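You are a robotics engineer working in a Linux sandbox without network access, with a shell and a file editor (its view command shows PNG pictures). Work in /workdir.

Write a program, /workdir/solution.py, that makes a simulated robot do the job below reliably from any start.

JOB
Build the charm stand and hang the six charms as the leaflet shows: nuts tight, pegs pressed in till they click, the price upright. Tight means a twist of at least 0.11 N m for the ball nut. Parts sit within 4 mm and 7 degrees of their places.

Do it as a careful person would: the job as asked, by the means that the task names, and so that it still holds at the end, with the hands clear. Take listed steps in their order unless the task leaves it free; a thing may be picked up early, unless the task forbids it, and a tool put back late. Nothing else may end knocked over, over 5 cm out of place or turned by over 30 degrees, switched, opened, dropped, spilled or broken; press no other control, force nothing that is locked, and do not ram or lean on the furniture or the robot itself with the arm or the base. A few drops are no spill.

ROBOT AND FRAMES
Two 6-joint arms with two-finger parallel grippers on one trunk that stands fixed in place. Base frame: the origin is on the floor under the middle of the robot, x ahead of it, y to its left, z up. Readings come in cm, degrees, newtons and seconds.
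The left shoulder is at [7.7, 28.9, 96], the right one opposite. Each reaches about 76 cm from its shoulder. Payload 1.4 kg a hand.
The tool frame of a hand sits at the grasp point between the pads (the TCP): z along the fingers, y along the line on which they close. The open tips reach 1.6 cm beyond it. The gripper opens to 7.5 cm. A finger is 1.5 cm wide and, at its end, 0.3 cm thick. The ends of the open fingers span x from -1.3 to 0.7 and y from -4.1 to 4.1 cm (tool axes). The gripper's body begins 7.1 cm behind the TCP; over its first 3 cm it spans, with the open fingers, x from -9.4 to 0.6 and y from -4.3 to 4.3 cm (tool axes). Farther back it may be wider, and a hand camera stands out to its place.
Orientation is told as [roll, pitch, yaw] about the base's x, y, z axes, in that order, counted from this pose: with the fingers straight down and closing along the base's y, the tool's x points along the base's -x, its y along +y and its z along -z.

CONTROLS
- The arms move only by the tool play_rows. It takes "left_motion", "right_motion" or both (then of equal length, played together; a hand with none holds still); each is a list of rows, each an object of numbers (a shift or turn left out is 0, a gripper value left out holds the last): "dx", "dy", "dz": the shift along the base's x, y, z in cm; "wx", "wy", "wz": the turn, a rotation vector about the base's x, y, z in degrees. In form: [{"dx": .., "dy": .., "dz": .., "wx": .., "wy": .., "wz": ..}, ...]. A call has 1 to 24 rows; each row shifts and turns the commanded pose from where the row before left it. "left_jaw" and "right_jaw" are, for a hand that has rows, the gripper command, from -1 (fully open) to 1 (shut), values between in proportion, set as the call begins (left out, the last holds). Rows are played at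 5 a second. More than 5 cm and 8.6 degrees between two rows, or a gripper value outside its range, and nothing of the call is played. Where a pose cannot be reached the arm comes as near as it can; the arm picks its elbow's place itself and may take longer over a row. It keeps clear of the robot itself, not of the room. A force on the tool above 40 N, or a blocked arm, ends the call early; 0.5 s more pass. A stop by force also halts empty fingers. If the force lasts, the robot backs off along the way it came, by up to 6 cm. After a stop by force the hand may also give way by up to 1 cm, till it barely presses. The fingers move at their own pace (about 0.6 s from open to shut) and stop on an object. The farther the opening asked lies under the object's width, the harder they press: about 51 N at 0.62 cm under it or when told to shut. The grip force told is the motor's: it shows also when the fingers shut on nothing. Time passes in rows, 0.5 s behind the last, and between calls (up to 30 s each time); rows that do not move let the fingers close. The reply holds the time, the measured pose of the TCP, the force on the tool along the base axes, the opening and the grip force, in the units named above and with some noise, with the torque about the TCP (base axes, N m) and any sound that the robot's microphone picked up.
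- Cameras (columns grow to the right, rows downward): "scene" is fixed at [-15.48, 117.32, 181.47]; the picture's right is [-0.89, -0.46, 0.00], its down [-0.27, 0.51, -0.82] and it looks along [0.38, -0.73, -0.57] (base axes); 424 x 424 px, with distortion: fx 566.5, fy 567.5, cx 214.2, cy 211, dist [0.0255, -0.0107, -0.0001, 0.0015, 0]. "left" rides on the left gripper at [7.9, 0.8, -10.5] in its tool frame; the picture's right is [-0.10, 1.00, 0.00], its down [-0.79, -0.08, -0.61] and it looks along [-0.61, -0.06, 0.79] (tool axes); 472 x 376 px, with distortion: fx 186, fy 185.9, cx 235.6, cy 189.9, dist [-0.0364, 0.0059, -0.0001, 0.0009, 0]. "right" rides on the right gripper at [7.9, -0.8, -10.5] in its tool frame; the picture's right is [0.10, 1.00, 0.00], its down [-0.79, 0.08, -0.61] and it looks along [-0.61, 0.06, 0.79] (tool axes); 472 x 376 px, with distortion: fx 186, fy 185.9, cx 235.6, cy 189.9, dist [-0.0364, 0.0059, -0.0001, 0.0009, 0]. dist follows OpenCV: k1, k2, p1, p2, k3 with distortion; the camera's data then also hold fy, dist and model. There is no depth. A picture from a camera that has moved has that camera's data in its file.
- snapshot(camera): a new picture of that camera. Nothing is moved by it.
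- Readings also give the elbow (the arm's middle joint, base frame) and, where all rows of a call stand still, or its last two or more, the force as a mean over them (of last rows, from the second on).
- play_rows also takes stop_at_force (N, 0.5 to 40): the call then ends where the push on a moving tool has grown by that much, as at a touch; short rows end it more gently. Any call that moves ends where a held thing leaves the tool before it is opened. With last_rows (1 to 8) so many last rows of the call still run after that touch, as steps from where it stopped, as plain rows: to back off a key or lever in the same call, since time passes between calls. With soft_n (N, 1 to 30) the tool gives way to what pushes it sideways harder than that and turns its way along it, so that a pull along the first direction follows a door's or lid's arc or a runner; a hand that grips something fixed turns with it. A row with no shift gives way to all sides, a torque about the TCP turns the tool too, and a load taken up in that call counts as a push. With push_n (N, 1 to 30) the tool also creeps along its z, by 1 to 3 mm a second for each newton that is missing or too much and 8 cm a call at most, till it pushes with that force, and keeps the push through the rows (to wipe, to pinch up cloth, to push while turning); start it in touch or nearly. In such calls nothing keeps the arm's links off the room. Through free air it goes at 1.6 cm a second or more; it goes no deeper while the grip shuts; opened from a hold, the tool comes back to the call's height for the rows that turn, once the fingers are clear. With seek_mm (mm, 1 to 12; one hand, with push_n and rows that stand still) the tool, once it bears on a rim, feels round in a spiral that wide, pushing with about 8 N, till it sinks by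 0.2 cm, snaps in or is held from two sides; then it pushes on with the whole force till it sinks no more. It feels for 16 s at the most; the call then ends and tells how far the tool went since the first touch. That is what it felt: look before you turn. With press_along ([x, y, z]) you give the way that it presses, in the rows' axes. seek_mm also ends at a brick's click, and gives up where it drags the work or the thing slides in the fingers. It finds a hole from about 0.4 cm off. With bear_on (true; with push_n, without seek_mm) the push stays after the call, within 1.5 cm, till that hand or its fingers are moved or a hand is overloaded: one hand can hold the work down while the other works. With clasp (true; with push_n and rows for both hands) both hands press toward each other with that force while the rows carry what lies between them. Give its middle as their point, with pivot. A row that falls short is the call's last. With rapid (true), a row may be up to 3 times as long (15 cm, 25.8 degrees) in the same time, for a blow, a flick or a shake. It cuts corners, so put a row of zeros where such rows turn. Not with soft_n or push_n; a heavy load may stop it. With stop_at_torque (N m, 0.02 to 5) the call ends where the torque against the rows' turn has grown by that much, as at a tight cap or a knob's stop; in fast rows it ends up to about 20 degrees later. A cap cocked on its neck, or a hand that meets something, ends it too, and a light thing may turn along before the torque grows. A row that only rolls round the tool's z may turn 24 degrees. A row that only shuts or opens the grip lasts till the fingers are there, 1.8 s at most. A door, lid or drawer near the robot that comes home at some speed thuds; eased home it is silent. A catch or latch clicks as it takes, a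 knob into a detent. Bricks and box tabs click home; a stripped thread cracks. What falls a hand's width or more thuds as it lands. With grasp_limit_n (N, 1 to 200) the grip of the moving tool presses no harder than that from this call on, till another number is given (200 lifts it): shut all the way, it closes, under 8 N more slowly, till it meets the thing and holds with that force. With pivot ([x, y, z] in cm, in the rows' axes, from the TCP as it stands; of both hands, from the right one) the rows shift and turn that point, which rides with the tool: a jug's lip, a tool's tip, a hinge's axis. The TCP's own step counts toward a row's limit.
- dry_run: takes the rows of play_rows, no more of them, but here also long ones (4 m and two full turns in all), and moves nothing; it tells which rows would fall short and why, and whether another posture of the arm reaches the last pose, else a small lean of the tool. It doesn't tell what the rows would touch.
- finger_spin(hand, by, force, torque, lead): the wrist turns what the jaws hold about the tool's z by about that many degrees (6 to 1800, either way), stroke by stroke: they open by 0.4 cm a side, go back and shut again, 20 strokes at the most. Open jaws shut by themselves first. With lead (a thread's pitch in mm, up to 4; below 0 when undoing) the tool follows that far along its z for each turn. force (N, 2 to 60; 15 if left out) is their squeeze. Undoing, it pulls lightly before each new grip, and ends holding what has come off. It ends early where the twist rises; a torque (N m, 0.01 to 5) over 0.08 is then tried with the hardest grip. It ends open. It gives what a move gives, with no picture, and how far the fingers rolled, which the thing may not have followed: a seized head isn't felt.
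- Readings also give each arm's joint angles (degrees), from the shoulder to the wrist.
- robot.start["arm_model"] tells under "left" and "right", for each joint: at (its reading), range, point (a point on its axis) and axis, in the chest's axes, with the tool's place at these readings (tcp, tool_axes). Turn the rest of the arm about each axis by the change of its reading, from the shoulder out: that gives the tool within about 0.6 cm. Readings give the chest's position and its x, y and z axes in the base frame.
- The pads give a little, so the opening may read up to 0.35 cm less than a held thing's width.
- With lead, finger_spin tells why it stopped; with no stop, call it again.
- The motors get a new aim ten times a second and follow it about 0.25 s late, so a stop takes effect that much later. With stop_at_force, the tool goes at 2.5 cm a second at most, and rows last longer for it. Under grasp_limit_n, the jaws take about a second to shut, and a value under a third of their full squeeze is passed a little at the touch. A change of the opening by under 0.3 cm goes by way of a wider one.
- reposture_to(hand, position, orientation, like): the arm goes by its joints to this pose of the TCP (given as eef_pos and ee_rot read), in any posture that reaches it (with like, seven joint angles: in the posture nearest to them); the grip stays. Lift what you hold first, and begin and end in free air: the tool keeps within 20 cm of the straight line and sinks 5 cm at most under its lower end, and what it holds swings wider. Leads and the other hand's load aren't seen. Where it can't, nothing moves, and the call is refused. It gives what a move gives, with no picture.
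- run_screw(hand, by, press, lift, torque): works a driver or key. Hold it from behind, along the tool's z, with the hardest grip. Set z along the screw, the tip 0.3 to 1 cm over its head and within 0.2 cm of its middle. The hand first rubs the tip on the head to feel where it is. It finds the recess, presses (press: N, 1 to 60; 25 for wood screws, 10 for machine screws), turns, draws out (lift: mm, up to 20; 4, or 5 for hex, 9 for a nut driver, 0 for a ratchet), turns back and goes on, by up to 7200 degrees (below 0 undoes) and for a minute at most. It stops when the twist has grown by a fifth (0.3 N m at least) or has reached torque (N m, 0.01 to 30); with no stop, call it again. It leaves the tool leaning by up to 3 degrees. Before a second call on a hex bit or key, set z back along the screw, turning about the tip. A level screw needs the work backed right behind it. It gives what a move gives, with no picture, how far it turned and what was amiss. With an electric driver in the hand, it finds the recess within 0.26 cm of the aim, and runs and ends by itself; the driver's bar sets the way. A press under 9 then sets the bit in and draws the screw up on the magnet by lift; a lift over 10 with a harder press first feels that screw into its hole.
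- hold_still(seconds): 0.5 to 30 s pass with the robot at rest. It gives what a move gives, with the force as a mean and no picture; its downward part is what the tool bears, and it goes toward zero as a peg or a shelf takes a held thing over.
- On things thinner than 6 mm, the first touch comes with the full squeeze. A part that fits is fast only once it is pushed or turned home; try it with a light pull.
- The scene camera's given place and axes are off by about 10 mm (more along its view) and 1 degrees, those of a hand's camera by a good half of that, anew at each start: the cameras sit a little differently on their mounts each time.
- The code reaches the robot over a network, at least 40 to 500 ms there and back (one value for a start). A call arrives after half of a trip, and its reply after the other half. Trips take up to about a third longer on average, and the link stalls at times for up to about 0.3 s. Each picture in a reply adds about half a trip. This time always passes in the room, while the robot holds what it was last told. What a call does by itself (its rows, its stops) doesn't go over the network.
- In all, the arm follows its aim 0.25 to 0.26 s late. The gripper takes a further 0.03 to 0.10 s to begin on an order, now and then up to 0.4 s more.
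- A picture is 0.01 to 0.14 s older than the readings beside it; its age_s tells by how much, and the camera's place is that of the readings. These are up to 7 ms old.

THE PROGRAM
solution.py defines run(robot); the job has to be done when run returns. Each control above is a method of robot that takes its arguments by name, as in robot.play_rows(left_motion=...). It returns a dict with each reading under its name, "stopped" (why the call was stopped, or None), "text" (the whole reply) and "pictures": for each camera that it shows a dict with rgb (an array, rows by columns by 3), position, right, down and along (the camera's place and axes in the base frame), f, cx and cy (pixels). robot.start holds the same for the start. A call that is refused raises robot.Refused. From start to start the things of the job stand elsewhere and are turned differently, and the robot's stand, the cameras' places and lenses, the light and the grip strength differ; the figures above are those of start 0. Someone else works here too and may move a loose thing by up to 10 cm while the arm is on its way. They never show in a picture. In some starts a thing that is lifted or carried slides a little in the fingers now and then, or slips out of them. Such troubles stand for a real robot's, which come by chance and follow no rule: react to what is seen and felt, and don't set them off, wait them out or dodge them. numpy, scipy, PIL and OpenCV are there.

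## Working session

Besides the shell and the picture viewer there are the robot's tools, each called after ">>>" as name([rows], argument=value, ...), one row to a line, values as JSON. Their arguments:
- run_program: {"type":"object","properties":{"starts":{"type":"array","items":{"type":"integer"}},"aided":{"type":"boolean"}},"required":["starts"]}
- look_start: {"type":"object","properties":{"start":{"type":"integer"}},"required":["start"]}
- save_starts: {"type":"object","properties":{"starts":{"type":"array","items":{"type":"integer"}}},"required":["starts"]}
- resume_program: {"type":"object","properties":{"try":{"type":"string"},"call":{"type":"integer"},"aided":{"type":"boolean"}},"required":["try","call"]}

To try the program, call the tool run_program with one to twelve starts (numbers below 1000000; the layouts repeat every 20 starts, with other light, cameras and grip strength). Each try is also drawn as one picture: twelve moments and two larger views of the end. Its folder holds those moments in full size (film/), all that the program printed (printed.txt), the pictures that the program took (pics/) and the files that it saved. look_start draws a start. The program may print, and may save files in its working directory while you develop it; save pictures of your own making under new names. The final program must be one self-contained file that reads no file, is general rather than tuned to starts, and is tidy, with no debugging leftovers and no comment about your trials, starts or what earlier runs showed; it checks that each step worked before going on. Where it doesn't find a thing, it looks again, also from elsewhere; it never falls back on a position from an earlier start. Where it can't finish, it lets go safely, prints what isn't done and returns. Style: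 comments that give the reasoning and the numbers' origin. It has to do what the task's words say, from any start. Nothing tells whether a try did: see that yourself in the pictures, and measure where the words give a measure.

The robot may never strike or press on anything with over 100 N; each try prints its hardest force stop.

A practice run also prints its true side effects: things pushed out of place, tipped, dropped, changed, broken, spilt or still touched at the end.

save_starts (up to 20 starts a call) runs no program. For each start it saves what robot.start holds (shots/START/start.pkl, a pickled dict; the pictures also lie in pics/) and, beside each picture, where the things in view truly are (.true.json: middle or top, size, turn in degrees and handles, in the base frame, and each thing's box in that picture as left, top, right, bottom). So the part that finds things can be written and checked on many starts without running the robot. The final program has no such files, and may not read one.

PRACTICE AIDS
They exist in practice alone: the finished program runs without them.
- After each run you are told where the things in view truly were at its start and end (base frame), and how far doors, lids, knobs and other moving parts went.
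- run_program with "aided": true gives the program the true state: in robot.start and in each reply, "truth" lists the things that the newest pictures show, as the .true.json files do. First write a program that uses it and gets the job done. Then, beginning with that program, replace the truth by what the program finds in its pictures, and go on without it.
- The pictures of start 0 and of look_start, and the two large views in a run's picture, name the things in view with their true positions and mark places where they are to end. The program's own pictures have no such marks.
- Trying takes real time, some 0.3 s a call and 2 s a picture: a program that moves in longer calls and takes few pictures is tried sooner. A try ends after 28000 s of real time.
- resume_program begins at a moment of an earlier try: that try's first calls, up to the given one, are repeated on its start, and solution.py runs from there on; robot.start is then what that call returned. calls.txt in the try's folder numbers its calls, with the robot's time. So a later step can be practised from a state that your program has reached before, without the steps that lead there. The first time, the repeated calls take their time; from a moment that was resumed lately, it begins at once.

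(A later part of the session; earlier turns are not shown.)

```bash
cd /workdir; cat src/90_job.py
```

```text
# ---------------------------------------------------------------- the job

TRIES = 5
MAY_SHIFT = 4.1  # a rack counts as out of place from 5 cm or 30 degrees
ASKEW = (0, 6, -6, 12, -12, 22, -22)  # how far from square a ring may go on


def stand_stretch(T):
    """With the plinth at T: by how much it is too far off for the hands.

    Each has to reach the farthest peg, and the right wrist has to be squarely 12 cm before the leftmost ring."""
    needs = [(hand, (POST_X + PEG_END - 1.5, -SIDE[hand] * peg_y(0), 0), 69.5) for hand in HANDS]
    needs.append(("right", (POST_X - 0.9 - HANG - 12.2, peg_y(0), 0), 56.5))
    return max(norm((apply(T, point) - arm_base(hand))[:2]) - most for hand, point, most in needs)


def rack_stretch(T):
    """The same for the kit rack: a wrist has to be 14 cm to one side of the header."""
    wrists = apply(T, [(RACKS["kit rack"]["header"][0], y, 0) for y in (14, -14)])
    return min(norm((wrist - arm_base(hand))[:2]) for wrist in wrists for hand in HANDS) - 52


def pinch(way, tilt, lean):
    """In the plinth's frame, the tool with one fingertip 0.9 cm deep in the slot and the other 0.5 cm outside the front."""
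    turn = rot(lean * Y) @ rot(tilt * X) @ rot(way * Z) @ DOWN
    return pose((SLOT_X - 0.12, 0, PLINTH_TOP - 0.9), turn) @ pose((-0.15, -np.sign(turn[0, 1]) * (SLOT_WALL / 2 + 0.4), -1.7))


class Job(Pegs):
    """The leaflet's steps."""

    def hang(self, name, seat):
        """Threads the ring over the peg's head, which leaves 4 mm all round, and lowers it on the shaft."""
        # If no grip does for both ends, the ring may also go on a little askew.
        hand = self.holder(name)
        starts = [] if hand else self.starts(name)
        options = []
        for turn in ASKEW:
            askew = seat._replace(local=seat.local @ pose(R=rot(turn * Z)))
            ends = self.end_holds(name, askew, slack=1.2, **dict(grips=[self.grip_on(name)], hands=[hand]) if hand else {})
            options.append((bool(ends if hand else cheapest(starts, ends)), any(end.hand == "right" for end in ends), askew))
            if options[-1][0]:
                break
        seat = max(options, key=lambda option: option[:2])[2]
        log("  askew", heading(seat.local))  #D
        hold = self.fetch(name, seat, slack=1.2)
        hand = hold.hand
        self.hover(name, seat)
        for height in (0.7, -1.3):
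            self.settle(hand, self.tool_for(name, seat, height), 0.15)
            self.review(name, seat)
            log("  ring", self.offsets(name, seat).ravel())  #D
        self.settle(hand, self.tool_for(name, seat, -seat.depth), 0.2)
        self.review(name, seat)
        offset = (inv(self.goal(seat)) @ self[name].pose)[:3, 3]
        log("  ring", offset)  #D
        if (np.abs(offset + [0, 0, 0.25]) > [0.8, 0.7, 0.95]).any():
            raise Failed("the ring isn't round the peg")
        seat = seat._replace(local=shifted(seat.local, seat.settles * Z))
        self.settle(hand, shifted(self.goal(seat), 0.1 * Z) @ inv(self[name].local), 0.15, 2)
        self.let_go(name, seat, hold, slack=1.2)

    def crown(self, name, seat):
        """The lower finger is under the header, so that is let go with its dowels half in."""
        hold = self.fetch(name, seat, lift=1.0, slack=0.4)
        hand = hold.hand
        self.hover(name, seat)
        aside = self.enter(name, seat, self.peck)
        self.move(hand, self.tool_for(name, seat, -0.95, aside), pace=0.4, free=False)
        self.let_go(name, seat, hold, slack=0.9, short=0.2)

    def square(self, name):
        """A ring turns freely on its peg. If a charm hangs askew, the fingers turn it back, from half the angle to half the other way."""
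        charm, rail = self[name], self["rail"]
        ends = [(0, y, -3.4) for y in (1.5, -1.5)]
        for _ in range(3):
            self.doubt(charm, [0.3, 0.03, 0.03, 2, 2, 10])
            for hand in HANDS:
                if self.uncertainty(charm, rail)[5] > 2 and self.watch(hand, charm, rail, ends):
                    self.look(hand)
            turn = wrap(heading(charm.local), 180)
            log("SQUARE", name, turn, self.uncertainty(charm, rail)[5], charm.seen, charm.agreement, charm.local[:3, 3] - self.homes[name][:3, 3], truth(name), truth("plinth"))  #D
            if abs(turn) < 5:
                return
            here, there = (rail.pose @ pose(T[:3, 3], rot(share * turn * Z)) for T, share in ((charm.local, 0.5), (self.homes[name], -0.5)))
            pair = cheapest(*(self.holds(name, T, 0 * Z, slack=1.2) for T in (here, there)))
            if not pair:
                break
            start, end = pair
            self.grab(name, start._replace(turn=pose(R=inv(charm.pose)[:3, :3] @ here[:3, :3]) @ start.turn), 20, 1.2)
            self.settle(end.hand, shifted(there, 0.1 * Z) @ end.turn @ end.grip.pose, 0.15, 2)
            self.put(name, rail, self.homes[name], SEATED)
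            self.leave(end.hand, end.approach, 1.2)
        self.flaws.append(f"the {name} may hang askew")

    def true_up(self, name):
        """Once pulled forward, the loose posts stay leaning that way, so the shut fingertips nudge the header back."""
        plinth, others = self["plinth"], self.obstacles(HANDS)
        face = (POST_X - 0.5, 0, PLINTH_TOP + POST + RAIL_HEIGHT + 2.5)
        ways = [(hand, tool(face, yaw, lean) @ pose((0.4, 0, -1.7))) for hand in HANDS for yaw in range(-30, 31, 15) for lean in (60, 70, 80)]
        ways = [(leeway(self.aim_at(hand, plinth.pose @ G)), hand, G) for hand, G in ways
                if others.room(self.arm(hand, self.aim_at(hand, plinth.pose @ shifted(G, -1.5 * X)), 0)) > 0.7]
        if not ways:
            raise NoWay("no room before the header")
        _, hand, G = max(ways, key=lambda way: way[0])
        for _ in range(3):
            self.travel(hand, plinth.pose @ shifted(G, -3 * X), 0.01)
            self.look(hand)
            self.exits[hand] = -3 * plinth.pose[:3, 0]
            self.move(hand, plinth.pose @ shifted(G, -X))
            for beyond in (0.5, -1.5):
                self.move(hand, plinth.pose @ shifted(G, beyond * X), pace=0.3, free=False)
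            self.jostle(plinth, 0.2)
            self.sway(self.frame(), 0.9)
            self.watch(OTHER[hand], self[name], plinth, [2.5 * Z])
            self.glance()
            lean = apply(inv(plinth.pose) @ self[name].pose, 2.5 * Z)[0] - POST_X
            log("LEAN", lean, truth("header"), truth("rail"), truth("plinth"))  #D
            if abs(lean) < 0.25:
                return
        self.flaws.append("the stand may lean")

    def turn_round(self, name):
        """A plinth that faces away has no room to be slid round, so it is lifted by the wall beside its slot.

        The fingers have to lean to reach the slot. They draw the plinth nearer by it, and so come upright."""
        plinth = self[name]
        if plinth.pose[:3, 0] @ plinth.pose[:3, 3] > 0:
            return
        others = self.obstacles(HANDS, [plinth])
        nearer = (plinth.pose @ pose(by * X) for by in (4, 3, 2, 1))
        near = next((T for T in nearer if self.clearance(apply(T, plinth.shape.skin), [plinth]).min() > 1.3), plinth.pose)
        goal = near @ HALF_TURN

        def leans(hand, T, way, tilt):
            for lean in range(0, 19, 2):
                postures = [self.aim_at(hand, shifted(T @ pinch(way, tilt, lean), up)) for up in (0 * Z, LIFT)]
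                if all(leeway(q) > 12 and others.room(self.arm(hand, q, SLOT_WALL + 0.8)) > 0.1 for q in postures):
                    return lean
            return np.inf

        ways = [([leans(hand, T, way, tilt) for T in (plinth.pose, near, goal)], hand, way, tilt)
                for hand in HANDS for way in (90, -90) for tilt in range(-15, 16, 5)]
        (first, second, last), hand, way, tilt = min(ways, key=lambda w: np.dot(w[0], [1, 2, 9]) + 0.5 * abs(w[3]))
        log("  TURN", first, second, last, hand, way, tilt, near[:2, 3])  #D
        if not np.isfinite(first + second + last):
            raise NoWay("the plinth's slot is out of reach")
        G = pinch(way, tilt, first)
        self.park(OTHER[hand])
        self.reach_in(name, hand, Grip(shifted(G, 1.6 * Z), SLOT_WALL, 0), 2 * Z, 0.8)
        for aside in (0, 0.2, -0.2, 0.4, -0.4):
            self.settle(hand, plinth.pose @ shifted(G, 1.3 * Z + aside * X), 0.1)
            self.move(hand, plinth.pose @ shifted(G, aside * X - 0.15 * Z), pace=0.4, free=False)
            self.look(hand)
            log("  pinch", aside, (inv(plinth.pose) @ self.tools[hand].pose)[:3, 3] - G[:3, 3])  #D
            if apply(inv(plinth.pose), self.tools[hand].pose[:3, 3])[2] < G[2, 3] + 0.45:
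                break
        else:
            raise Failed("the finger doesn't go into the slot")
        G = pinch(way, tilt, second)
        self.move(hand, shifted(near @ G, -0.3 * Z), pace=0.5, free=False)
        self.jaws(hand, 0, grasp_limit_n=200)
        T = self.tools[hand].pose @ inv(shifted(G, -0.3 * X))
        self.put(name, None, flat(*T[:2, 3], heading(near)), [0.2, 0.4, 0, 0, 0, 3])
        self.look(hand)
        log("  wall", self.width[hand], (inv(plinth.pose) @ self.tools[hand].pose)[:3, 3] - G[:3, 3], truth("plinth"))  #D
        if abs(self.width[hand] - SLOT_WALL) > 0.4:
            raise Failed("the fingers missed it")
        self.origins[name], self.held[hand] = (None, plinth.pose), self.width[hand]
        G = turned(inv(plinth.pose) @ self.tools[hand].pose, -second * Y, (SLOT_X - 0.9, 0, PLINTH_TOP - 0.5))  # squared by the pads
        self.put(name, self.tools[hand], inv(G), [0.15, 0.1, 0.3, 3, 5, 1])
        self.withdraw(hand, LIFT, 0.6)
        self.look(hand)
        self.travel(hand, shifted(goal, LIFT) @ inv(plinth.local))
        for height in (1.2, -0.1):
            self.look(hand)
            self.move(hand, shifted(goal, height * Z) @ inv(plinth.local), pace=0.5, free=False)
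        self.put(name, None, flat(*plinth.pose[:2, 3], heading(plinth.pose)), 0.3 * ON_TABLE)
        self.leave(hand, LIFT, 0.5)
        self.glance(hand)
        log("TURNED", plinth.pose[:2, 3], heading(plinth.pose), plinth.agreement, truth("plinth"))  #D

    def better_places(self, base, stretch, far, turn):
        """Poses, the best first, to which a thing can slide and be easier to reach: so far off and so much turned at most."""
        here, middle = base.pose, apply(base.pose, base.shape.solids[0][1])
        groups = [[(part.shape, part.pose) for part in self.family(thing)] for thing in self.things.values()
                  if thing.parent is None and thing is not base]
        # It keeps 1.2 cm from each other thing, or what less there is already.
        others = [(other, other.room([(base.shape, here)], 1.3) - 0.1) for other in map(Obstacles, groups + [self.fixed[4:]])]
        steps = np.linspace(-far, far, 2 * math.ceil(far) + 1)
        moves = [(dx, dy, angle) for dx, dy in itertools.product(steps, steps) if math.hypot(dx, dy) <= far
                 for angle in range(-turn, turn + 1, 3)]
        places = [shifted(turned(here, angle * Z, middle), dx * X + dy * Y) for dx, dy, angle in moves]
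        costs = np.maximum([stretch(T) for T in places], -3) + 0.2 * np.linalg.norm(moves * np.array([1, 1, 0.3]), axis=1)
        for i in np.argsort(costs)[:(costs < stretch(here) - 0.5).sum()]:
            way = (between(here, places[i], share) for share in (1, 0.7, 0.4, 0.2))
            if all(other.room([(base.shape, T)], 2) > least for T in way for other, least in others):
                yield places[i]

    def draw_near(self, name, handles, stretch, far, turn):
        """Slides a thing that is too far off to where the hands reach it, by one of the parts that stand in it."""
        base = self[name]
        if stretch(base.pose) < 0:
            return
        others = Obstacles(self.fixed[4:] + [(t.shape, t.pose) for t in self.things.values() if not t.under(base)])
        goals = itertools.islice(self.better_places(base, stretch, far, turn), 5)
        holds = [(handle, hold) for handle in handles if self[handle].parent is base
                 for hold in self.holds(handle, self[handle].pose, 0 * Z) if hold.grip.pose[2, 3] < 7]
        for goal, (handle, hold) in itertools.product(goals if holds else (), holds):
            local = self.homes.get(handle, self[handle].local)
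            q = self.aim_at(hold.hand, goal @ local @ hold.turn @ hold.grip.pose)
            if leeway(q) > 8 and others.room(self.arm(hold.hand, q, hold.grip.width + GAP)) > 0.3:
                break
        else:
            return
        log_from = base.pose  #D
        hand = hold.hand
        self.park(OTHER[hand])
        self.grab(handle, hold, 200)
        grip = inv(self[handle].pose) @ self.tools[hand].pose
        # The handle's play lets the thing trail by some degrees, which the second pull makes up for.
        for _ in range(2):
            self.move(hand, goal @ local @ grip, pace=0.8, free=False)
            T = self.tools[hand].pose @ inv(grip) @ inv(local)
            self.put(name, None, flat(*T[:2, 3], heading(T)), 0.3 * ON_TABLE)
            A = carry(local)[:, 5:] * 4
            self.cov[base.rows, base.rows] += A @ A.T
            self.glance()
            grip = inv(base.pose @ local) @ self.tools[hand].pose
        self.leave(hand, hold.approach)
        self.jostle(base, 0.3)
        self.glance()
        log("DRAWN", name, log_from[:2, 3], heading(log_from), goal[:2, 3], heading(goal), base.pose[:2, 3], heading(base.pose), truth(name))  #D

    def rake(self, name):
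        """Draws the peg rack back with the open fingers, which fit between the pegs, if it keeps the stand too far off."""
        rack, plinth = self[name], self["plinth"]
        goal = self.origins.setdefault(name, (None, rack.pose))[1] @ pose(-MAY_SHIFT * X)
        if stand_stretch(plinth.pose) < 0.5 or gap(rack.pose, goal)[0] < 1.5:
            return
        here, rack.local = rack.local, goal
        too_near = not all(self.starts(peg) for peg in RACKS[name])
        rack.local = here
        if too_near:
            return
        # The fingers' straight edges come down 0.6 cm behind the rack's upper edge, with their tips 0.3 cm over the table.
        ways = [(hand, lean, tool((1.83 + 1.05 * math.tan(math.radians(lean)), 0, 0.3), 0, lean) @ pose((-0.7, 0, -1.7)))
                for hand in HANDS for lean in range(0, 36, 5)]
        hand, _, G = max(ways, key=lambda way: leeway(self.aim_at(way[0], np.array([rack.pose, goal]) @ way[2])).min() - 0.3 * way[1])
        self.reach_in(name, hand, Grip(G, OPEN, 0), LIFT)
        self.move(hand, goal @ pose(-0.6 * X) @ G, pace=0.5, free=False)
        self.put(name, None, goal, 0.4 * ON_TABLE)
        self.withdraw(hand, self.exits.pop(hand) + goal[:3, 0])
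        self.look(hand)
        log("RAKED", goal[:2, 3], rack.pose[:2, 3], truth("peg"), truth("rack"))  #D

    def recover(self):
        """Gets both hands clear after a step has gone wrong, and looks round."""
        for hand in HANDS:
            self.ease(hand)
            for thing in self.load(hand):
                if self.width[hand] < self.held[hand] - 0.4:
                    self.forget(thing.name)
            if not self.load(hand) and self.width[hand] > 0.3:
                self.jaws(hand, max(self.opening[hand], self.width[hand] + GAP * (self.opening[hand] == 0)), grasp_limit_n=200)
        self.busy.clear()
        for hand in list(self.exits):
            with contextlib.suppress(Failed):
                self.withdraw(hand, self.exits.pop(hand))
        self.rest()
        for thing in self.things.values():
            if thing.parent is None:
                self.jostle(thing, 0.3)
        for hand in HANDS:
            self.look(hand, wary=True)
        for hand in HANDS * 2:
            with contextlib.suppress(Failed):
                self.park(hand)
        for hand in HANDS:
            self.look(hand, wary=True)

    def attempt(self, step, *args):
        """Does a step, if need be several times and in other ways. A part that is in place isn't fitted again."""
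        seat = args[-1] if isinstance(args[-1], Seat) else None
        for tries in range(TRIES):
            self.whim = 0.7 * tries
            try:
                for name in list(self.lost):
                    self.find(name, seat)
                return None if seat and args[0] in self.homes else step(*args)
            except Failed as why:
                log("FAILED", step.__name__, args[:1], why, ">".join(f.name for f in traceback.extract_tb(why.__traceback__)[1:]))  #D
                self.recover()
                if tries == TRIES - 1:
                    raise

    def steps(self):
        """Each step's name, method and arguments, in the leaflet's order."""
        stand_nearer = None, self.draw_near, "plinth", POSTS, stand_stretch, 12, 12
        yield "plinth", self.turn_round, "plinth"
        yield "left post", self.install, "post 0", post_seat(1)
        yield stand_nearer
        yield "right post", self.install, "post 1", post_seat(-1)
        yield "rail", self.bridge, "rail", rail_seat(*POSTS)
        nuts = sorted(("nut 0", "nut 1"), key=lambda name: -self[name].pose[1, 3])
        for name, side in zip(nuts, HANDS):
            yield side + " nut on", self.start_nut, name, nut_seat(SIDE[side])
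            yield side + " nut tight", self.tighten, name
        yield None, self.draw_near, "kit rack", ["price"], rack_stretch, 3.5, 21
        yield stand_nearer
        yield None, self.rake, "peg rack"
        yield stand_nearer
        yield "price", self.slot_in, "price", price_seat()
        for i in range(6):
            yield stand_nearer
            yield f"peg {i + 1}", self.press_peg, i + 1
        for i, name in enumerate(CHARMS):
            yield name, self.hang, name, charm_seat(i)
        for name in CHARMS:
            yield None, self.square, name
        yield "header", self.crown, "header", header_seat()
        yield "stand upright", self.true_up, "header"

    def finish(self):
        """Leaves both hands empty and clear, and returns the parts that are then seen not to be in place."""
        for hand in HANDS:
            with contextlib.suppress(Failed):
                if self.load(hand):
                    self.lay_down(hand)
        for hand in HANDS * 2:
            with contextlib.suppress(Failed):
                self.park(hand)
        self.glance()
        return [name for name in self.homes if self[name].seen > 15 and self[name].agreement < 0.15]


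def run(robot):
    job = Job(robot)
    try:
        job.survey()
    except Failed as why:
        print(f"Nothing is done: {why}.")
        return
    steps = list(job.steps())
    try:
        while steps:
            job.attempt(*steps[0][1:])
            del steps[0]
    except Failed as why:
        print(f"Not done ({why}):", ", ".join(what for what, *_ in steps if what))
    astray = job.finish()
    for flaw in job.flaws + [f"the {name} isn't seen in its place" for name in astray]:
        print("Not done:", flaw)
    if not (steps or job.flaws or astray):
        print("The stand is built and the charms are hung.")
```

```bash
cd /workdir; cat dev/sim.py; cat src/65_looking.py
```

```text
"""Offline run of the whole flow with perfect sight and contact-free motion: sim.py STARTS"""
from fake import *
import built,traceback
class Ideal:
    class Refused(Exception): pass
    def __init__(s,st):
        s.start=pickle.load(open(f'/workdir/shots/{st}/start.pkl','rb')); s.K=None; s.clock=0; s.calls=0; s.last=s.start; s.want={}; s.bad=set(); s.least=9
        s.q={h:posture(h,tool_reading(s.start,h)) for h in HANDS}; s.cmd={h:s.q[h].copy() for h in HANDS}; s.w=dict.fromkeys(HANDS,7.5); s.strokes=0
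    def reply(s,stopped=None):
        r={'stopped':stopped,'text':'','clock':s.clock}; s.calls+=1; L.calls=s.calls; L.clock=s.clock
        for h in HANDS:
            T=chain(h,s.q[h])[0]; r[h+'_eef_pos']=T[:3,3]; r[h+'_ee_rot']=Rotation.from_matrix(T[:3,:3]@DOWN).as_euler('xyz',degrees=True); r[h+'_gripper_width']=s.w[h]
        return r
    def reposture_to(s,hand,**k): s.cmd[hand]=s.q[hand].copy(); s.clock+=1; return s.reply()
    def play_rows(s,**k):
        K=s.K; hands=[h for h in HANDS if h+'_motion' in k]; n=len(k[hands[0]+'_motion']); s.clock+=n*.2+.7
        for h in hands:
            if h+'_jaw' in k: s.w[h]=3.75*(1-k[h+'_jaw']) or s.want.get(h,2.6)
            O=K.obstacles([h]) if n>4 else None; load=[(t.shape,inv(K.tools[h].pose)@t.pose) for t in K.load(h)]
            for row in k[h+'_motion']:
                T=chain(h,s.cmd[h])[0]; d=np.array([row.get(x,0) for x in ('dx','dy','dz','wx','wy','wz')])
                s.cmd[h]=posture(h,pose(T[:3,3]+d[:3],rot(d[3:])@T[:3,:3])); t=trailing(h,s.q[h]); c=s.cmd[h]-K.bearing(h,s.q[h]); s.q[h]=np.clip(s.q[h],c-t,c+t)
                if O and d.any() and s.tag=='travel':
                    B=K.arm(h,s.q[h],s.w[h]); r=O.room(B+[(sh,B[2][1]@T) for sh,T in load],2); s.least=min(s.least,r)
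        if 'stop_at_torque' in k:
            s.strokes+=1
            if s.strokes%4 in (3,0): return s.reply('torque grew')
        return s.reply()
class Sim(Job):
    def look(s,hand,*a,**k):
        s.robot.clock+=1.5; s.robot.looks=getattr(s.robot,'looks',0)+1
        for t in s.things.values(): t.tally=np.array([[20,20],[20,20]])
        s.cov*=0.5
    def push(s,forces,*a,**k): s.sounds+='snap'*(max(norm(f) for f,_ in forces.values())>6)
    def route(s,*a): s.asked=a; return super().route(*a)
    def travel(s,*a,**k):
        s.robot.tag='travel'
        try: return super().travel(*a,**k)
        finally: s.robot.tag=''
    def clasp(s,name,hand,grip): s.robot.want[hand]=grip.width-.1; super().clasp(name,hand,grip); s.robot.want.pop(hand); s[name].local=twist(s.random.normal(size=6)*IN_FINGERS*(2 if kind_of(name)=='peg' else 1.2))@s[name].local
    def grab(s,name,hold,force): s.robot.want[hold.hand]=hold.grip.width-.1; super().grab(name,hold,force); s.robot.want.pop(hold.hand)
    def feel(s,name): pass
    def turn_round(s,n): s.robot.want.update(left=1.25,right=1.25); super().turn_round(n); s.robot.want.clear()
    def wiggle(s,hand,by=0): s.robot.clock+=3.3
    def catch_thread(s,name,seat,error): return np.array([True]),s.offsets(name,seat)
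    def tighten(s,name): s[name].local=s.homes[name]; s.robot.strokes=0; super().tighten(name)
    def enter(s,name,seat,probe):
        r=super().enter(name,seat,probe); e=s.q[s.holder(name)][2]; s.notes.append(f'e{e:.0f}'+' ELBOW'*int(e<42)); return r
    def hand_over(s,*a): s.notes.append('HAND'); super().hand_over(*a)
    def set_down(s,*a): s.notes.append('RELAY'); super().set_down(*a)
    def pick(s,name,hold): s.notes.append(f'{hold.hand[0]}{hold.cost:.1f}'+(' ASKEW %.0f'%rotvec(hold.turn)[2] if name=='header' and abs(rotvec(hold.turn)[2])>1 else '')); super().pick(name,hold)
    def let_go(s,name,seat,*a,**k):
        if name in CHARMS and abs(heading(seat.local))>1: s.notes.append('ASKEW %.0f'%heading(seat.local))
        super().let_go(name,seat,*a,**k)
    def next_hole(s):
        r=super().next_hole(); s.notes.append(f'hole {2.5-r[0].local[1,3]/4.6+1:.0f} {r[1]} tilt {r[3]} plan {s.pressing(r[1],r[0],r[2],grips_of(s.starts(r[1])))[0] if not s.holder(r[1]) else 0:.1f}'); return r
    def draw_near(s,n,h,f,*r):
        a=s[n].pose; super().draw_near(n,h,f,*r); b=s[n].pose
        if gap(a,b)[0]>.1: s.notes.append(f'{n} {a[:2,3].round()} {heading(a):.0f} ({f(a):.1f}) -> {b[:2,3].round()} {heading(b):.0f} ({f(b):.1f})')
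def make(st):
    R=Ideal(st); R.tag=''; K=Sim(R); R.K=K; W=world(Job,st)
    for n,t in W.things.items(): K.put(n,t.parent and K[t.parent.name],t.local,np.zeros(6))
    K.random=np.random.default_rng(int(os.environ.get('SEED',0))+st)
    for h in HANDS: K.joints[h].nudge(K.random.normal(size=6)*JOINT_OFFSETS*.8)
    K.cov*=0.01; K.pictures={h:Picture(R.start['pictures'][h],h) for h in HANDS}; K.take_stock(); K.notes=[]
    return K
if __name__=='__main__':
  L.quiet=not os.environ.get('V')
  for st in map(int,sys.argv[1:]):
    K=make(st); R=K.robot; t0=time.time(); out=[]
    if st==5 and not hasattr(K,'turn_round'): K['plinth'].local=K['plinth'].local@pose(R=rot([0,0,180]))
    for what,step,*args in K.steps():
        what=what or 'DRAW'
        K.notes=[]; R.least=9
        if what.startswith(tuple(os.environ.get('SKIP','#').split(','))): continue
        for i in range(2):
            K.whim=.7*i
            try: step(*args); break
            except Failed as e:
                K.notes.append('FAILED '+str(e)+' @'+'>'.join(f.name for f in traceback.extract_tb(e.__traceback__)[1:]))
                write(K,getattr(K,'asked',None),f'/tmp/sim_{st}_{what.replace(" ","_")}_{i}.pkl')
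                K.recover()
        else:
            if any(K.load(h) for h in HANDS) and what[:3]=='peg': break
            for h in HANDS:
                for t in K.load(h): K.forget(t.name); K.jaws(h,7.5)
            if isinstance(args[-1],Seat):
                n=args[0] if isinstance(args[0],str) else 'header' if what=='header' else next(p for p in list(K.things)+list(K.lost) if p[:4]=='peg ' and p!='peg rack' and p not in K.homes); seat=args[-1]
                K.put(n,K[seat.base],seat.local,np.zeros(6)); K.homes[n]=seat.local
        if R.least<0.15: K.notes.append(f'ROOM {R.least:.2f}')
        if K.notes: out.append(what.replace('stand within reach','DRAW')+': '+' '.join(K.notes))
        if what==os.environ.get('LAST'): break
    print(f'== {st} calls {R.calls} looks {R.looks} clock {R.clock:.0f} cpu {time.time()-t0:.0f}:',' | '.join(out),flush=True)
# ---------------------------------------------------------------- looking round

# Where the hands look from, as TCP, heading and lean: first from over the table's near
# edge, then to the sides and down behind the racks.
VIEWS = [("left", (30, 22, 104), -10, 25), ("right", (30, -22, 104), 5, 25),
         ("right", (32, -33, 104), -25, 18), ("left", (37, 30, 102), 5, 14),
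         ("right", (36, -14, 100), 5, 16), ("left", (52, 24, 103), -5, 30), ("left", (36, 8, 102), -35, 16),
         ("right", (48, -28, 102), 0, 25), ("left", (60, 30, 100), -15, 35)]
LONG_AXIS = {"post": Z, "rail": Y}


def parallax(rays):
    """How unsure a spot's place is when it is seen along these rays, each to half a pixel or 0.0027 radians."""
    squares = (rays ** 2).sum(-1)[..., None, None]
    told = ((np.eye(3) - rays[..., None] * rays[..., None, :] / squares) / squares).sum(-3)
    return 0.0027 * np.sqrt(np.trace(np.linalg.inv(told + 1e-5 * np.eye(3)), axis1=-2, axis2=-1))


class Looking(Grips):
    """Finds the kit and keeps up with it."""

    def __init__(self, robot):
        super().__init__(robot)
        self.seated = set()

    def accord(self, thing):
        """How well the last picture bore out a thing and what it carries; 1 if it showed too little.

        Long edges still agree when a thing has slid along them, so the worse direction counts."""
        family = self.family(thing)
        tally = sum(part.tally for part in family)
        return min((hits / seen for seen, hits in tally.T if seen >= 6 * len(family) ** 0.5), default=1.0)

    def tallied(self, things):
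        """How many of their edges' points the last picture could show, and how many it bore out."""
        return sum(thing.tally.sum(1) for thing in things)

    def strayed(self, pic, thing):
        """The new pose of a loose thing that the picture shows elsewhere, or None."""
        family, (x, y) = self.family(thing), thing.pose[:2, 3]
        nut = kind_of(thing.name) == "nut"
        places = table_grid(0.6 if nut else 1.0, (x - 12, x + 12), (y - 12, y + 12))
        places = places[self.clearance(places + Z, [thing]) > 1.0]
        places = self.unhidden(pic, places) if nut else places
        if not len(places):
            return None
        headings = [0] if nut else heading(thing.pose) + np.arange(-18, 19, 6)
        T, rating = self.search(pic, [thing] + [part for part in family if part is not thing], places, headings)
        log("   strayed?", thing.name, self.accord(thing), rating, T is not None and gap(T, thing.pose))  #D
        if rating > (0.65 if nut else 0.45) and gap(T, thing.pose)[0] > 0.7:
            return flat(*T[:2, 3], heading(T))
        return None

    def slid(self, pic, thing):
        """The shift by which a long part has slid along itself, or None. Only its ends and holes can tell."""
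        marks, axis = self.marks(pic, [thing]), LONG_AXIS[kind_of(thing.name)]
        shifts = np.outer(np.arange(-40, 41) * 0.12, axis)
        moved = np.tile(marks, (len(shifts), 1))
        moved[:, :3] += np.repeat(shifts, len(marks), 0)
        uv, normal, *_ = self.linearise(pic, [thing], moved)
        hits = (pic.match(moved, uv, normal, np.full(len(moved), 1.3))[1] > 0.2).reshape(len(shifts), -1).sum(1)
        best = (hits - 0.8 * np.abs(shifts @ axis)).argmax()
        log("   slid?", thing.name, hits[40], hits[best], shifts[best] @ axis)  #D
        return shifts[best] if hits[best] > hits[40] + 4 and norm(shifts[best]) > 0.4 else None

    def follow(self, pic, wary=False):
        """Corrects the estimate by a picture. Where that fits badly, bolder explanations are tried."""
        things, before = list(self.things.values()), self.state()

        def try_out(about, change, *args):
            nonlocal before
            after, (seen, hits) = self.state(), self.tallied(about)
            self.restore(before)
            change(*args)
            changed = self.state()
            self.fit(pic, things)
            more_seen, more_hits = self.tallied(about) - (seen, hits)
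            if more_hits > 2 and 2 * more_hits - more_seen > 9 + 0.08 * seen:
                log("   BETTER", about[0].name if about is not things else "refit", hits, seen, self.tallied(about), about[0].pose[:2, 3])  #D
                before = changed
            else:
                self.restore(after)

        self.fit(pic, things)
        if self.tallied(things) @ (1, -2) > 0:
            try_out(things, self.doubt, self.tools[pic.hand], 5 * SLACK)
        for thing in things:
            if thing.name in LOOSE and thing.parent is None and thing.local[2, 2] > 0.9 and self.accord(thing) < (0.7 if wary else 0.4):
                T = self.strayed(pic, thing)
                if T is not None:
                    try_out(self.family(thing), self.put, thing.name, None, T, ON_TABLE)
            free = thing.parent is None or thing.parent in self.tools.values()
            if free and kind_of(thing.name) in LONG_AXIS and thing.agreement > 0.4 and self.tallied([thing]) @ (1, -1) > 7:
                shift = self.slid(pic, thing)
                if shift is not None:
                    spread = 0.3 * ON_TABLE if thing.parent is None else [0.2, 0.2, 0.2, 1, 1, 1]
                    try_out([thing], self.put, thing.name, thing.parent, thing.local @ pose(shift), spread)

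    def look(self, hand, wanted=(), wary=False, keen=False):
        """Takes a picture, searches it for the wanted things and corrects the estimate by it."""
        pic = self.picture(hand)
        if hand not in self.seated and self.width[hand] > 7 and self.seat(pic):
            self.seated.add(hand)
        loose = [self[name] for name in LOOSE if name in self.things]
        if loose and self.uncertainty(loose[0], self.eyes[hand])[3:].max() > 2:
            self.aim(pic, list(self.things.values()))
        for name in wanted:
            self.discover(pic, name, keen)
        # Pictures from nearly the same place share their errors, so some doubt has to come back.
        for thing in self.things.values():
            self.cov[thing.rows, thing.rows] += self.surprise(thing) * 0.03 ** 2
        dump(self, pic)  #D
        self.follow(pic, wary)
        show(self, pic)  #D
        return pic

    def glance(self, *hands):
        """Looks with these hands, or both; each thing's tally is then that of all the pictures."""
        tallies = []
        for hand in hands or HANDS:
            self.look(hand)
            tallies.append([thing.tally for thing in self.things.values()])
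        for thing, tally in zip(self.things.values(), np.sum(tallies, 0)):
            thing.tally = tally

    def doubt_after(self, hand, T, thing, other, points):
        """How unsure the thing's points would be against other after a look with the tool at T."""
        joints, pic = self.joints[hand], self.pictures[hand]
        things = [t for t in self.things.values() if t.under(self.root(thing)) or t.under(self.root(other))]
        joints.read(self.aim_at(hand, T))
        marks = self.marks(pic, things)
        cov = self.cov.copy()
        cov[self.tools[hand].rows, self.tools[hand].rows] += np.diag(SLACK ** 2)
        if len(marks):
            _, _, depth, _, J = self.linearise(pic, things, marks)
            owner = marks[:, 12].astype(int)
            weight = 1 / ((0.3 ** 2 + (0.02 * pic.f[0] / depth) ** 2) * (1 + np.bincount(owner)[owner] / 30))
            cov = np.linalg.solve(np.eye(len(cov)) + cov @ (J.T * weight) @ J, cov)
        joints.read(self.q[hand])
        J = np.vstack([(carry(pose(-np.asarray(point))) @ self.relative(other, thing))[:3] for point in points])
        return math.sqrt(np.trace(J @ cov @ J.T) / len(points))

    def watch(self, hand, thing, other, points, anew=False):
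        """Takes a hand to where its camera tells most about the thing's points against other; anew, from another side.

        Returns whether it has got there."""
        spot = apply(thing.pose, points).mean(0)
        eyes = []
        for yaw, lean, distance, aside, below in self.random.uniform([-90, 0, 14, -0.7, 0.1], [90, 80, 45, 0.7, 0.7], (2000, 5)):
            # The gripper fills the other half of the picture.
            eyes.append(tool((0, 0, 0), yaw, lean) @ self.mounts[hand])
            eyes[-1][:3, 3] = spot - distance * eyes[-1][:3, :3] @ unit([aside, -below, 1])
        poses, rays = np.array(eyes) @ inv(self.mounts[hand]), spot - np.array(eyes)[:, :3, 3]
        # One camera judges distance badly, so this one should look across the other's sight.
        sights = [spot - self.eyes[h].pose[:3, 3] for h in (hand, OTHER[hand])]
        blur = parallax(np.stack([rays, rays * 0 + sights[1]], 1)) * thing.under(self.tools[OTHER[hand]])
        postures = self.aim_at(hand, poses)
        fine = (leeway(postures) > 6) & (unit(rays) @ unit(sights[0]) < (0.9 if anew else 2))
        if kind_of(thing.name) == "peg":
            fine &= unit(rays)[:, 2] < -0.34  # in a level view it would merge with the pegs that are in
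        if thing.parent is None:
            fine &= unit(rays)[:, 2] < -0.7  # what lies on the table shows its outline from above
        order = np.argsort(blur + 0.06 * self.random.random(len(blur)))
        obstacles = self.obstacles([hand])
        free = (i for i in order[fine[order]] if obstacles.room(self.arm(hand, postures[i], OPEN), 4) > 3.5)
        ranked = sorted(itertools.islice(free, 40), key=lambda i: blur[i] + self.doubt_after(hand, poses[i], thing, other, points))
        for i in ranked[:3]:
            with contextlib.suppress(NoWay):
                log("  watch", blur[i], self.doubt_after(hand, poses[i], thing, other, points), rays[i])  #D
                self.travel(hand, poses[i], OPEN)
                return True
        return False

    def room(self):
        """The room's frame, which the racks are roughly square to."""
        headings = [heading(self[name].pose) for name in LOOSE[1:5] if name in self.things]
        return flat(0, 0, 45 * round(np.median(headings or 0) / 45), 0)

    def views(self):
        """Takes the hands to one view after another, the second time round a little elsewhere; yields the hand."""
        for scatter, (hand, place, yaw, lean) in itertools.product((0, 1), VIEWS):
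            shift, turn = self.random.uniform(-1, 1, (2, 3)) * scatter * [[7, 7, 3], [20, 8, 0]]
            with contextlib.suppress(NoWay):
                self.travel(hand, tool(place + shift, yaw + heading(self.room()) + turn[0], lean + turn[1]))
                yield hand

    def survey(self):
        """Looks from one place after another until each loose thing has been found and seen again."""
        proof = dict.fromkeys(LOOSE, 0)
        self.glide({hand: [self.aim_at(hand, tool(*view))] for hand, *view in VIEWS[:2]})
        for i, hand in enumerate(self.views()):
            pic = self.look(hand, [name for name in LOOSE if name not in self.things], wary=True, keen=i >= len(VIEWS))
            for name in [name for name in LOOSE if name in self.things and self[name].seen > 8]:
                accord = min(self.accord(self[name]), self[name].agreement)
                proof[name] = proof[name] + 1 if accord > 0.45 else min(proof[name] - 1, 1) if accord < 0.25 else proof[name]
                if proof[name] < 1 and accord < 0.25:
                    self.forget(name)
                    proof[name] = 0
            if "plinth" in self.things:
                self.orient_plinth(pic)
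            if "charm rack" in self.things:
                self.sort_charms(pic)
            log("survey", i, proof)  #D
            if i > 2 and min(proof.values()) > 1:
                break
        missing = [name for name in LOOSE if name not in self.things]
        if missing:
            raise Failed("not found: " + ", ".join(missing))
        self.take_stock()

    def take_stock(self):
        """Enters what isn't kit: the room, and the leaflet behind the plinth."""
        room, rack = self.room(), self["charm rack"]
        self.furnish(room, min(WALL, apply(inv(room) @ rack.pose, rack.shape.corners)[:, 1].min() - 4))
        # The leaflet leans back from 6 cm or more behind the plinth's middle, and behind any nut that lies there.
        nuts = apply(inv(self.stage), [self[name].pose[:3, 3] for name in LOOSE[5:]])
        behind = max([6.5] + [x + 5 for x, y, _ in nuts if abs(y) < 21])
        self.fixed.append((bare_box((0, -17, 0), (3, 17, 25)), self.stage @ pose(behind * X, rot(15 * Y))))
        self.spots = apply(self["rail"].pose, np.outer(np.arange(-14, 15, 4), Y))
```

```bash
cd /workdir; cat src/70_handling.py src/45_finding.py
```

```text
# ---------------------------------------------------------------- taking and passing parts

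# The posts are a loose fit. Each is apt to lean sideways, lean back and rise by about this much.
WOBBLE = np.array([[0, 0, 0, 1.2, 0, 0], [0, 0, 0, 0, 2.0, 0], [0, 0, 0.15, 0, 0, 0]])
SEATED = np.array([0.03, 0.03, 0.05, 0.4, 0.4, 0.7])  # how exactly a part lies in its seat
AT_REST = {"post": np.array([0.035, 0.035, 0.03, 0.12, 0.12, 2.5]), "rail": np.array([0.05, 0.05, 0.03, 0.08, 0.4, 0.2])}


class Handling(Looking):
    """Picks parts up and passes them from hand to hand."""

    def __init__(self, robot):
        super().__init__(robot)
        self.homes = {}  # the parts that are on the stand, and the poses that they should have there
        self.held = {}   # each hand's width round its part
        self.flaws = []  # what has to be left imperfect
        self.origins = {}  # on what each part was, and where, before it was picked up

    def holder(self, name):
        return next((hand for hand in HANDS if self[name].parent is self.tools[hand]), None)

    def grip_on(self, name):
        return Grip(inv(self[name].local), self.width[self.holder(name)], 0, True)

    def jostle(self, thing, by):
        """Allows for a thing's having been pushed by about that much, with all that it stands on."""
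        root = self.root(thing)
        if root.name in LOOSE:
            self.doubt(root, ON_TABLE * by)
        if thing.name in self.homes and thing.name != "price":
            self.sway(self.frame() if "rail" in self.homes else [thing], min(by / 0.45, 0.9))

    def frame(self):
        return [self[name] for name in self.homes if kind_of(name) in AT_REST]

    def sway(self, parts, share):
        """Renews that share of the doubt about how the posts stand. Each takes its end of the rail along."""
        for part in parts:
            self.fade(part, self.homes[part.name], math.sqrt(1 - share ** 2))
            self.doubt(part, AT_REST[kind_of(part.name)] * share)
        for post in [part for part in parts if part.name != "rail"]:
            for wobble in WOBBLE * share:
                mode = np.zeros(len(self.cov))
                mode[post.rows] = wobble
                if "rail" in self.homes:
                    top = (carry(pose(-POST * Z)) @ wobble)[:3]
                    turn = np.degrees(np.cross(np.sign(post.local[1, 3]) * Y, top)) / (2 * POST_Y)
                    mode[self["rail"].rows] = [*top / 2, *turn + wobble[4] / 2 * Y]
                self.cov += np.outer(mode, mode)

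    def rest(self):
        """Left alone, the posts stand upright on their shoulders."""
        for part in self.frame():
            self.put(part.name, part.parent, self.homes[part.name], AT_REST[kind_of(part.name)])

    def settle(self, hand, T, within, tries=3):
        """Goes to T, and again while the tool comes to rest too far off. Returns by how much it is off."""
        for _ in range(tries):
            self.move(hand, T)
            miss = gap(self.tools[hand].pose, T)[0]
            if miss < within:
                break
            if miss > 0.7:
                self.resync(hand)
        return miss

    def clasp(self, name, hand, grip):
        """Shuts the fingers on a part, which then rides on this hand."""
        self.jaws(hand, 0, grasp_limit_n=200)
        log("  clasp", name, hand, self.width[hand], "of", grip.width)  #D
        # Round a peg they read 0.15 cm less than its head; more means that their tips have the rack's ribs.
        most = grip.width + (-0.03 if kind_of(name) == "peg" else 0.4)
        if kind_of(name) == "peg" and self.width[hand] > most:
            self.jaws(hand, grip.width + GAP)
            self.withdraw(hand, -0.35 * self[name].pose[:3, 0])
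            self.jaws(hand, 0)
        self.jostle(self[name], 0.2)
        if not max(grip.width - 0.4, 0.12) < self.width[hand] < most:
            raise Failed("the fingers missed it")
        self.held[hand] = self.width[hand]
        # The pads have squared the part and brought it to their middle.
        G = inv(self[name].pose) @ self.tools[hand].pose
        axis = grip.pose[:3, 1]
        G = turned(G, np.degrees(np.cross(G[:3, 1], axis)), G[:3, 3])
        G = shifted(G, axis * (axis @ (grip.pose[:3, 3] - G[:3, 3])))
        self.put(name, self.tools[hand], inv(G), np.zeros(6))
        self.loosen(name, 2.5 if kind_of(name) == "peg" else 1)  # a round head rolls and swivels between the pads

    def feel(self, name):
        """Makes sure that a part is still between the fingers."""
        hand = self.holder(name)
        if self.width[hand] < max(self.held[hand] - 0.45, 0.08):
            self.forget(name)
            raise Failed("it has slipped out")

    def loosen(self, name, by):
        """Allows for a held part's having slid or swivelled between the pads."""
        thing = self[name]
        A = carry(inv(thing.local)) * IN_FINGERS * by
        self.cov[thing.rows, thing.rows] += A @ A.T

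    def reach_in(self, name, hand, grip, approach, slack=GAP):
        """Brings the open hand round a part, by way of a look from the shift approach."""
        def target():
            return self[name].pose @ grip.pose

        def check():
            before = target()
            self.look(hand)
            log("  CHECK", name, self[name].seen, self[name].agreement)  #D
            if gap(before, target())[0] > 1.5:
                raise Failed("it has been moved")

        self.travel(hand, shifted(target(), approach), grip.width + slack)
        check()
        self.exits[hand] = approach
        self.move(hand, shifted(target(), 0.5 * approach))
        check()
        if self.settle(hand, target(), 0.25) > 0.7:
            raise Failed("the fingers don't get round it")
        log("  at grip", (inv(target()) @ self.tools[hand].pose)[:3, 3], rotvec(inv(target()) @ self.tools[hand].pose))  #D

    def pick(self, name, hold):
        hand, grip = hold.hand, hold.grip._replace(pose=hold.turn @ hold.grip.pose)
        rack, local = self[name].parent, self[name].local
        self.origins[name] = rack, local
        self.reach_in(name, hand, grip, hold.approach)
        try:
            self.clasp(name, hand, grip)
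        except Failed:
            if self.width[hand] < 0.12:
                self.forget(name)
            raise
        low = self[name].pose
        self.exits[hand] = LIFT
        self.withdraw(hand, LIFT)
        self.look(hand)
        rise = self[name].pose[2, 3] - low[2, 3]
        log("  PICKED", name, self[name].seen, self[name].agreement, rise)  #D
        if rack and self.width[hand] < 0.08:
            self.put(name, rack, local, 3 * IN_RACK)
            raise Failed("it has slipped out")
        self.feel(name)
        if rise < 0.9 and rack:
            # It has slid far down the fingers and is still in its slot, so it is put back.
            self.withdraw(hand, -rise * Z, 0.4)
            self.jaws(hand, grip.width + GAP)
            self.put(name, rack, local, 3 * IN_RACK)
            raise Failed("it has slid in the fingers")
        if rise < 2.6:
            self.withdraw(hand, LIFT - rise * Z)

    def grab(self, name, hold, force, slack=GAP):
        """Takes hold of a part that stays where it is."""
        self.reach_in(name, hold.hand, hold.grip._replace(pose=hold.turn @ hold.grip.pose), hold.approach, slack)
        self.jaws(hold.hand, 0, grasp_limit_n=force)
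        self.jostle(self[name], 0.3)
        if abs(self.width[hold.hand] - hold.grip.width) > 0.5:
            raise Failed("the fingers missed it")

    def leave(self, hand, approach, slack=GAP):
        """Opens the fingers and draws them away from the stand."""
        self.ease(hand)
        self.jaws(hand, self.width[hand] + slack, grasp_limit_n=200)
        self.exits[hand] = approach
        self.withdraw(hand, approach)
        del self.exits[hand]
        self.busy.discard(hand)
        self.jostle(self["plinth"], 0.3)
        self.rest()

    def hand_over(self, name, grip, place):
        giver = self.holder(name)
        taker = OTHER[giver]
        self.travel(giver, place @ inv(self[name].local))
        self.feel(name)
        self.look(giver)
        self.reach_in(name, taker, grip, -APPROACH * (place @ grip.pose)[:3, 2])
        self.clasp(name, taker, grip)
        self.jaws(giver, self.width[giver] + GAP)
        self.exits[giver] = -APPROACH * self.tools[giver].pose[:3, 2]
        self.withdraw(giver, self.exits[giver])
        self.exits.clear()
        self.look(taker)
        self.park(giver)

    def set_down(self, name, hold, base, local):
        hand = hold.hand

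        def above(height):
            return shifted((base.pose @ local if base else local) @ hold.turn, height * Z) @ inv(self[name].local)

        self.travel(hand, above(2.0))
        self.feel(name)
        for height in (0.9, 0.3):
            self.look(hand)
            self.settle(hand, above(height), 0.12)
        self.move(hand, above(-0.2), pace=0.4, free=False)
        self.ease(hand)
        self.jaws(hand, self.width[hand] + GAP)
        self.put(name, base, local if base else flat(*self[name].pose[:2, 3], 0), [0.3, 0.3, 0, 0, 0, 0])
        self.withdraw(hand, hold.approach)
        self.look(hand)
        self.park(hand)

    def lay_down(self, hand):
        """Lets go of the hand's load where it lies lowest on a free part of the table."""
        obstacles, back = self.obstacles([hand]), inv(self.tools[hand].pose)
        load = [(thing.shape, back @ thing.pose) for thing in self.load(hand)]
        options = []
        for spot, *angles in itertools.product(self.spots[::2], range(-90, 91, 30), range(0, 91, 15), range(-90, 91, 30)):
            T = tool(spot, *angles)
            part = [(shape, T @ local) for shape, local in load]
            heights = [apply(B, shape.corners)[:, 2] for shape, B in part + self.gripper(hand, T, self.width[hand] + GAP)]
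            rise = TABLE + 0.4 - np.concatenate(heights).min()
            options.append((heights[0].mean() + rise, shifted(T, rise * Z)))
        for _, T in sorted(options, key=lambda option: option[0]):
            q = self.aim_at(hand, T)
            if leeway(q) > 8 and obstacles.room(self.arm(hand, q, OPEN)[:3] + [(shape, T @ local) for shape, local in load]) > 0.3:
                self.travel(hand, shifted(T, LIFT))
                self.withdraw(hand, -LIFT, 0.6)
                self.jaws(hand, self.width[hand] + GAP)
                self.forget(self.load(hand)[0].name)
                return self.withdraw(hand, 2 * LIFT)
        raise Failed("no room to lay it down")
# ---------------------------------------------------------------- finding things

LOOSE = ("plinth", "kit rack", "peg rack", "rail", "charm rack", "nut 0", "nut 1")
HALF_TURN = pose(R=rot(180 * Z))
IN_RACK = np.array([0.03, 0.03, 0.02, 0.4, 0.4, 0.7])


def table_grid(step, x=(14, 80), y=(-72, 48)):
    return np.stack(np.meshgrid(np.arange(*x, step), np.arange(*y, step), [TABLE]), -1).reshape(-1, 3)


class Kit(Scene):
    """The scene, with ways to find the kit in it and to keep up with it."""

    def __init__(self, mounts):
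        super().__init__(mounts)
        self.slot_colours = np.zeros((6, 6))
        self.stage = pose(500 * X)  # where the plinth was found, with x pointing at the leaflet behind it

    def unhidden(self, pic, places):
        """The places that the leaflet doesn't hide; its drawings would be taken for parts."""
        eye, local = apply(inv(self.stage), self.eyes[pic.hand].pose[:3, 3]), apply(inv(self.stage), places)
        share = (8.0 - eye[0]) / np.maximum(local[:, 0] - eye[0], 1e-3)
        return places[(share > 1) | (np.abs(eye[1] + share * (local[:, 1] - eye[1])) > 16.5)]

    def clearance(self, points, but=(), things=None):
        """About how far points are from the nearest known thing."""
        least = np.full(len(points), np.inf)
        for thing in things or self.things.values():
            if not any(thing.under(other) for other in but):
                local = apply(inv(thing.pose), points)
                for planes, *_ in thing.shape.solids:
                    least = np.minimum(least, (local @ planes[:, :3].T + planes[:, 3]).max(1))
        return least

    def colour_at(self, pic, points, material):
        return pic.lookup(apply(inv(self.eyes[pic.hand].pose), points)[None], material)[0]

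    def charm_colours(self, pic, rack):
        """How much of each charm's colour shows over each slot of the rack at that pose."""
        spots = np.array([[(x - 0.2, y + dy, z) for dy in (-0.8, -0.4, 0, 0.4, 0.8) for z in (2.2, 2.6, 3.0)]
                          for x, y in CHARM_SLOTS]).reshape(-1, 3)
        return np.array([self.colour_at(pic, apply(rack, spots), M[name]).reshape(6, -1).mean(1) for name in CHARMS])

    def sort_charms(self, pic):
        rack = self["charm rack"]
        self.slot_colours += self.charm_colours(pic, rack.pose)
        for name, slot in zip(CHARMS, linear_sum_assignment(-self.slot_colours)[1]):
            place = pose([*CHARM_SLOTS[slot], RING_HEIGHT[name]])
            if name not in self.things or gap(self[name].local, place)[0] > 2:
                self.put(name, rack, place, IN_RACK * [4, 3, 2, 3, 5, 3])

    def darkness(self, pic, thing, T):
        """How much darker the thing's openings are than the wood round them, were it at T."""
        S = thing.shape.sharp[thing.shape.sharp[:, 14] > 0]
        Q = apply(inv(self.eyes[pic.hand].pose) @ T, np.stack([S[:, :3] - 0.3 * S[:, 9:12], S[:, :3] + 0.5 * S[:, 9:12]]))
        uv = pic.project(Q)
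        light = sample(pic.tint, uv)[..., 2]
        return float((np.clip(light[1] - light[0], -0.4, 0.4) * pic.within(Q, uv).all(0) * S[:, 12]).sum())

    def orient_plinth(self, pic):
        """Only its openings tell which way round the plinth lies."""
        plinth = self["plinth"]
        if self.darkness(pic, plinth, plinth.pose @ HALF_TURN) > self.darkness(pic, plinth, plinth.pose) + 2:
            self.relabel("plinth", HALF_TURN)
        self.stage = plinth.pose if plinth.pose[:3, 0] @ plinth.pose[:3, 3] > 0 else plinth.pose @ HALF_TURN

    def discover(self, pic, name, keen):
        """Looks all over the table for a thing that isn't known yet; if keen, a poorer match will do."""
        nut = name.startswith("nut")
        thing = Frame(name, self.shapes["nut" if nut else name])
        held = [Frame(part, self.shapes[kind_of(part)], thing, pose(p)) for part, p in RACKS.get(name, {}).items()]
        places = table_grid(0.6 if nut else 1.0)
        material = int(thing.shape.sharp[0, 13])
        coloured = np.max([self.colour_at(pic, places + [dx, 0, 1.5], material) for dx in (0, 3 * (name in RACKS))], 0)
        places = places[coloured > 0.25]
        places = self.unhidden(pic, places[self.clearance(places + Z) > 1.0])
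        if not len(places):
            return False
        # The kit faces the robot, more or less; only the plinth is alike enough to lie either way round.
        T, rating = self.search(pic, [thing] + held, places, [0] if nut else np.arange(-75, 76, 6))
        log("   search", name, round(rating, 2), T is not None and T[:2, 3])  #D
        if rating < (0.68 if nut else 0.4) - 0.1 * keen:
            return False
        if name == "kit rack":
            board = apply(T, [(7.5, y, z) for y in np.arange(-5, 6) for z in (3.2, 6.2)])
            if self.colour_at(pic, board, M["teal"]).mean() < 0.4:
                return False
        if name == "rail":
            # The table's edge has the same colour, but no table in front of it.
            side = np.sign(apply(inv(T), self.eyes[pic.hand].pose[:3, 3])[0])
            if self.colour_at(pic, apply(T, [(2.2 * side, y, 0) for y in range(-14, 15)]), M["white"]).mean() < 0.4:
                return False
        if name == "charm rack" and (self.charm_colours(pic, T).max(1) > 0.1).sum() < 3:
            return False
        thing = self.put(name, None, flat(*T[:2, 3], heading(T)), ON_TABLE * [3, 3, 0, 0, 0, 0 if nut else 2])
        if name == "plinth":
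            self.stage = thing.pose
        for part in held:
            self.put(part.name, thing, part.local, IN_RACK * ([6, 1, 1, 0, 1, 1] if name == "peg rack" else 1))
        return True
```

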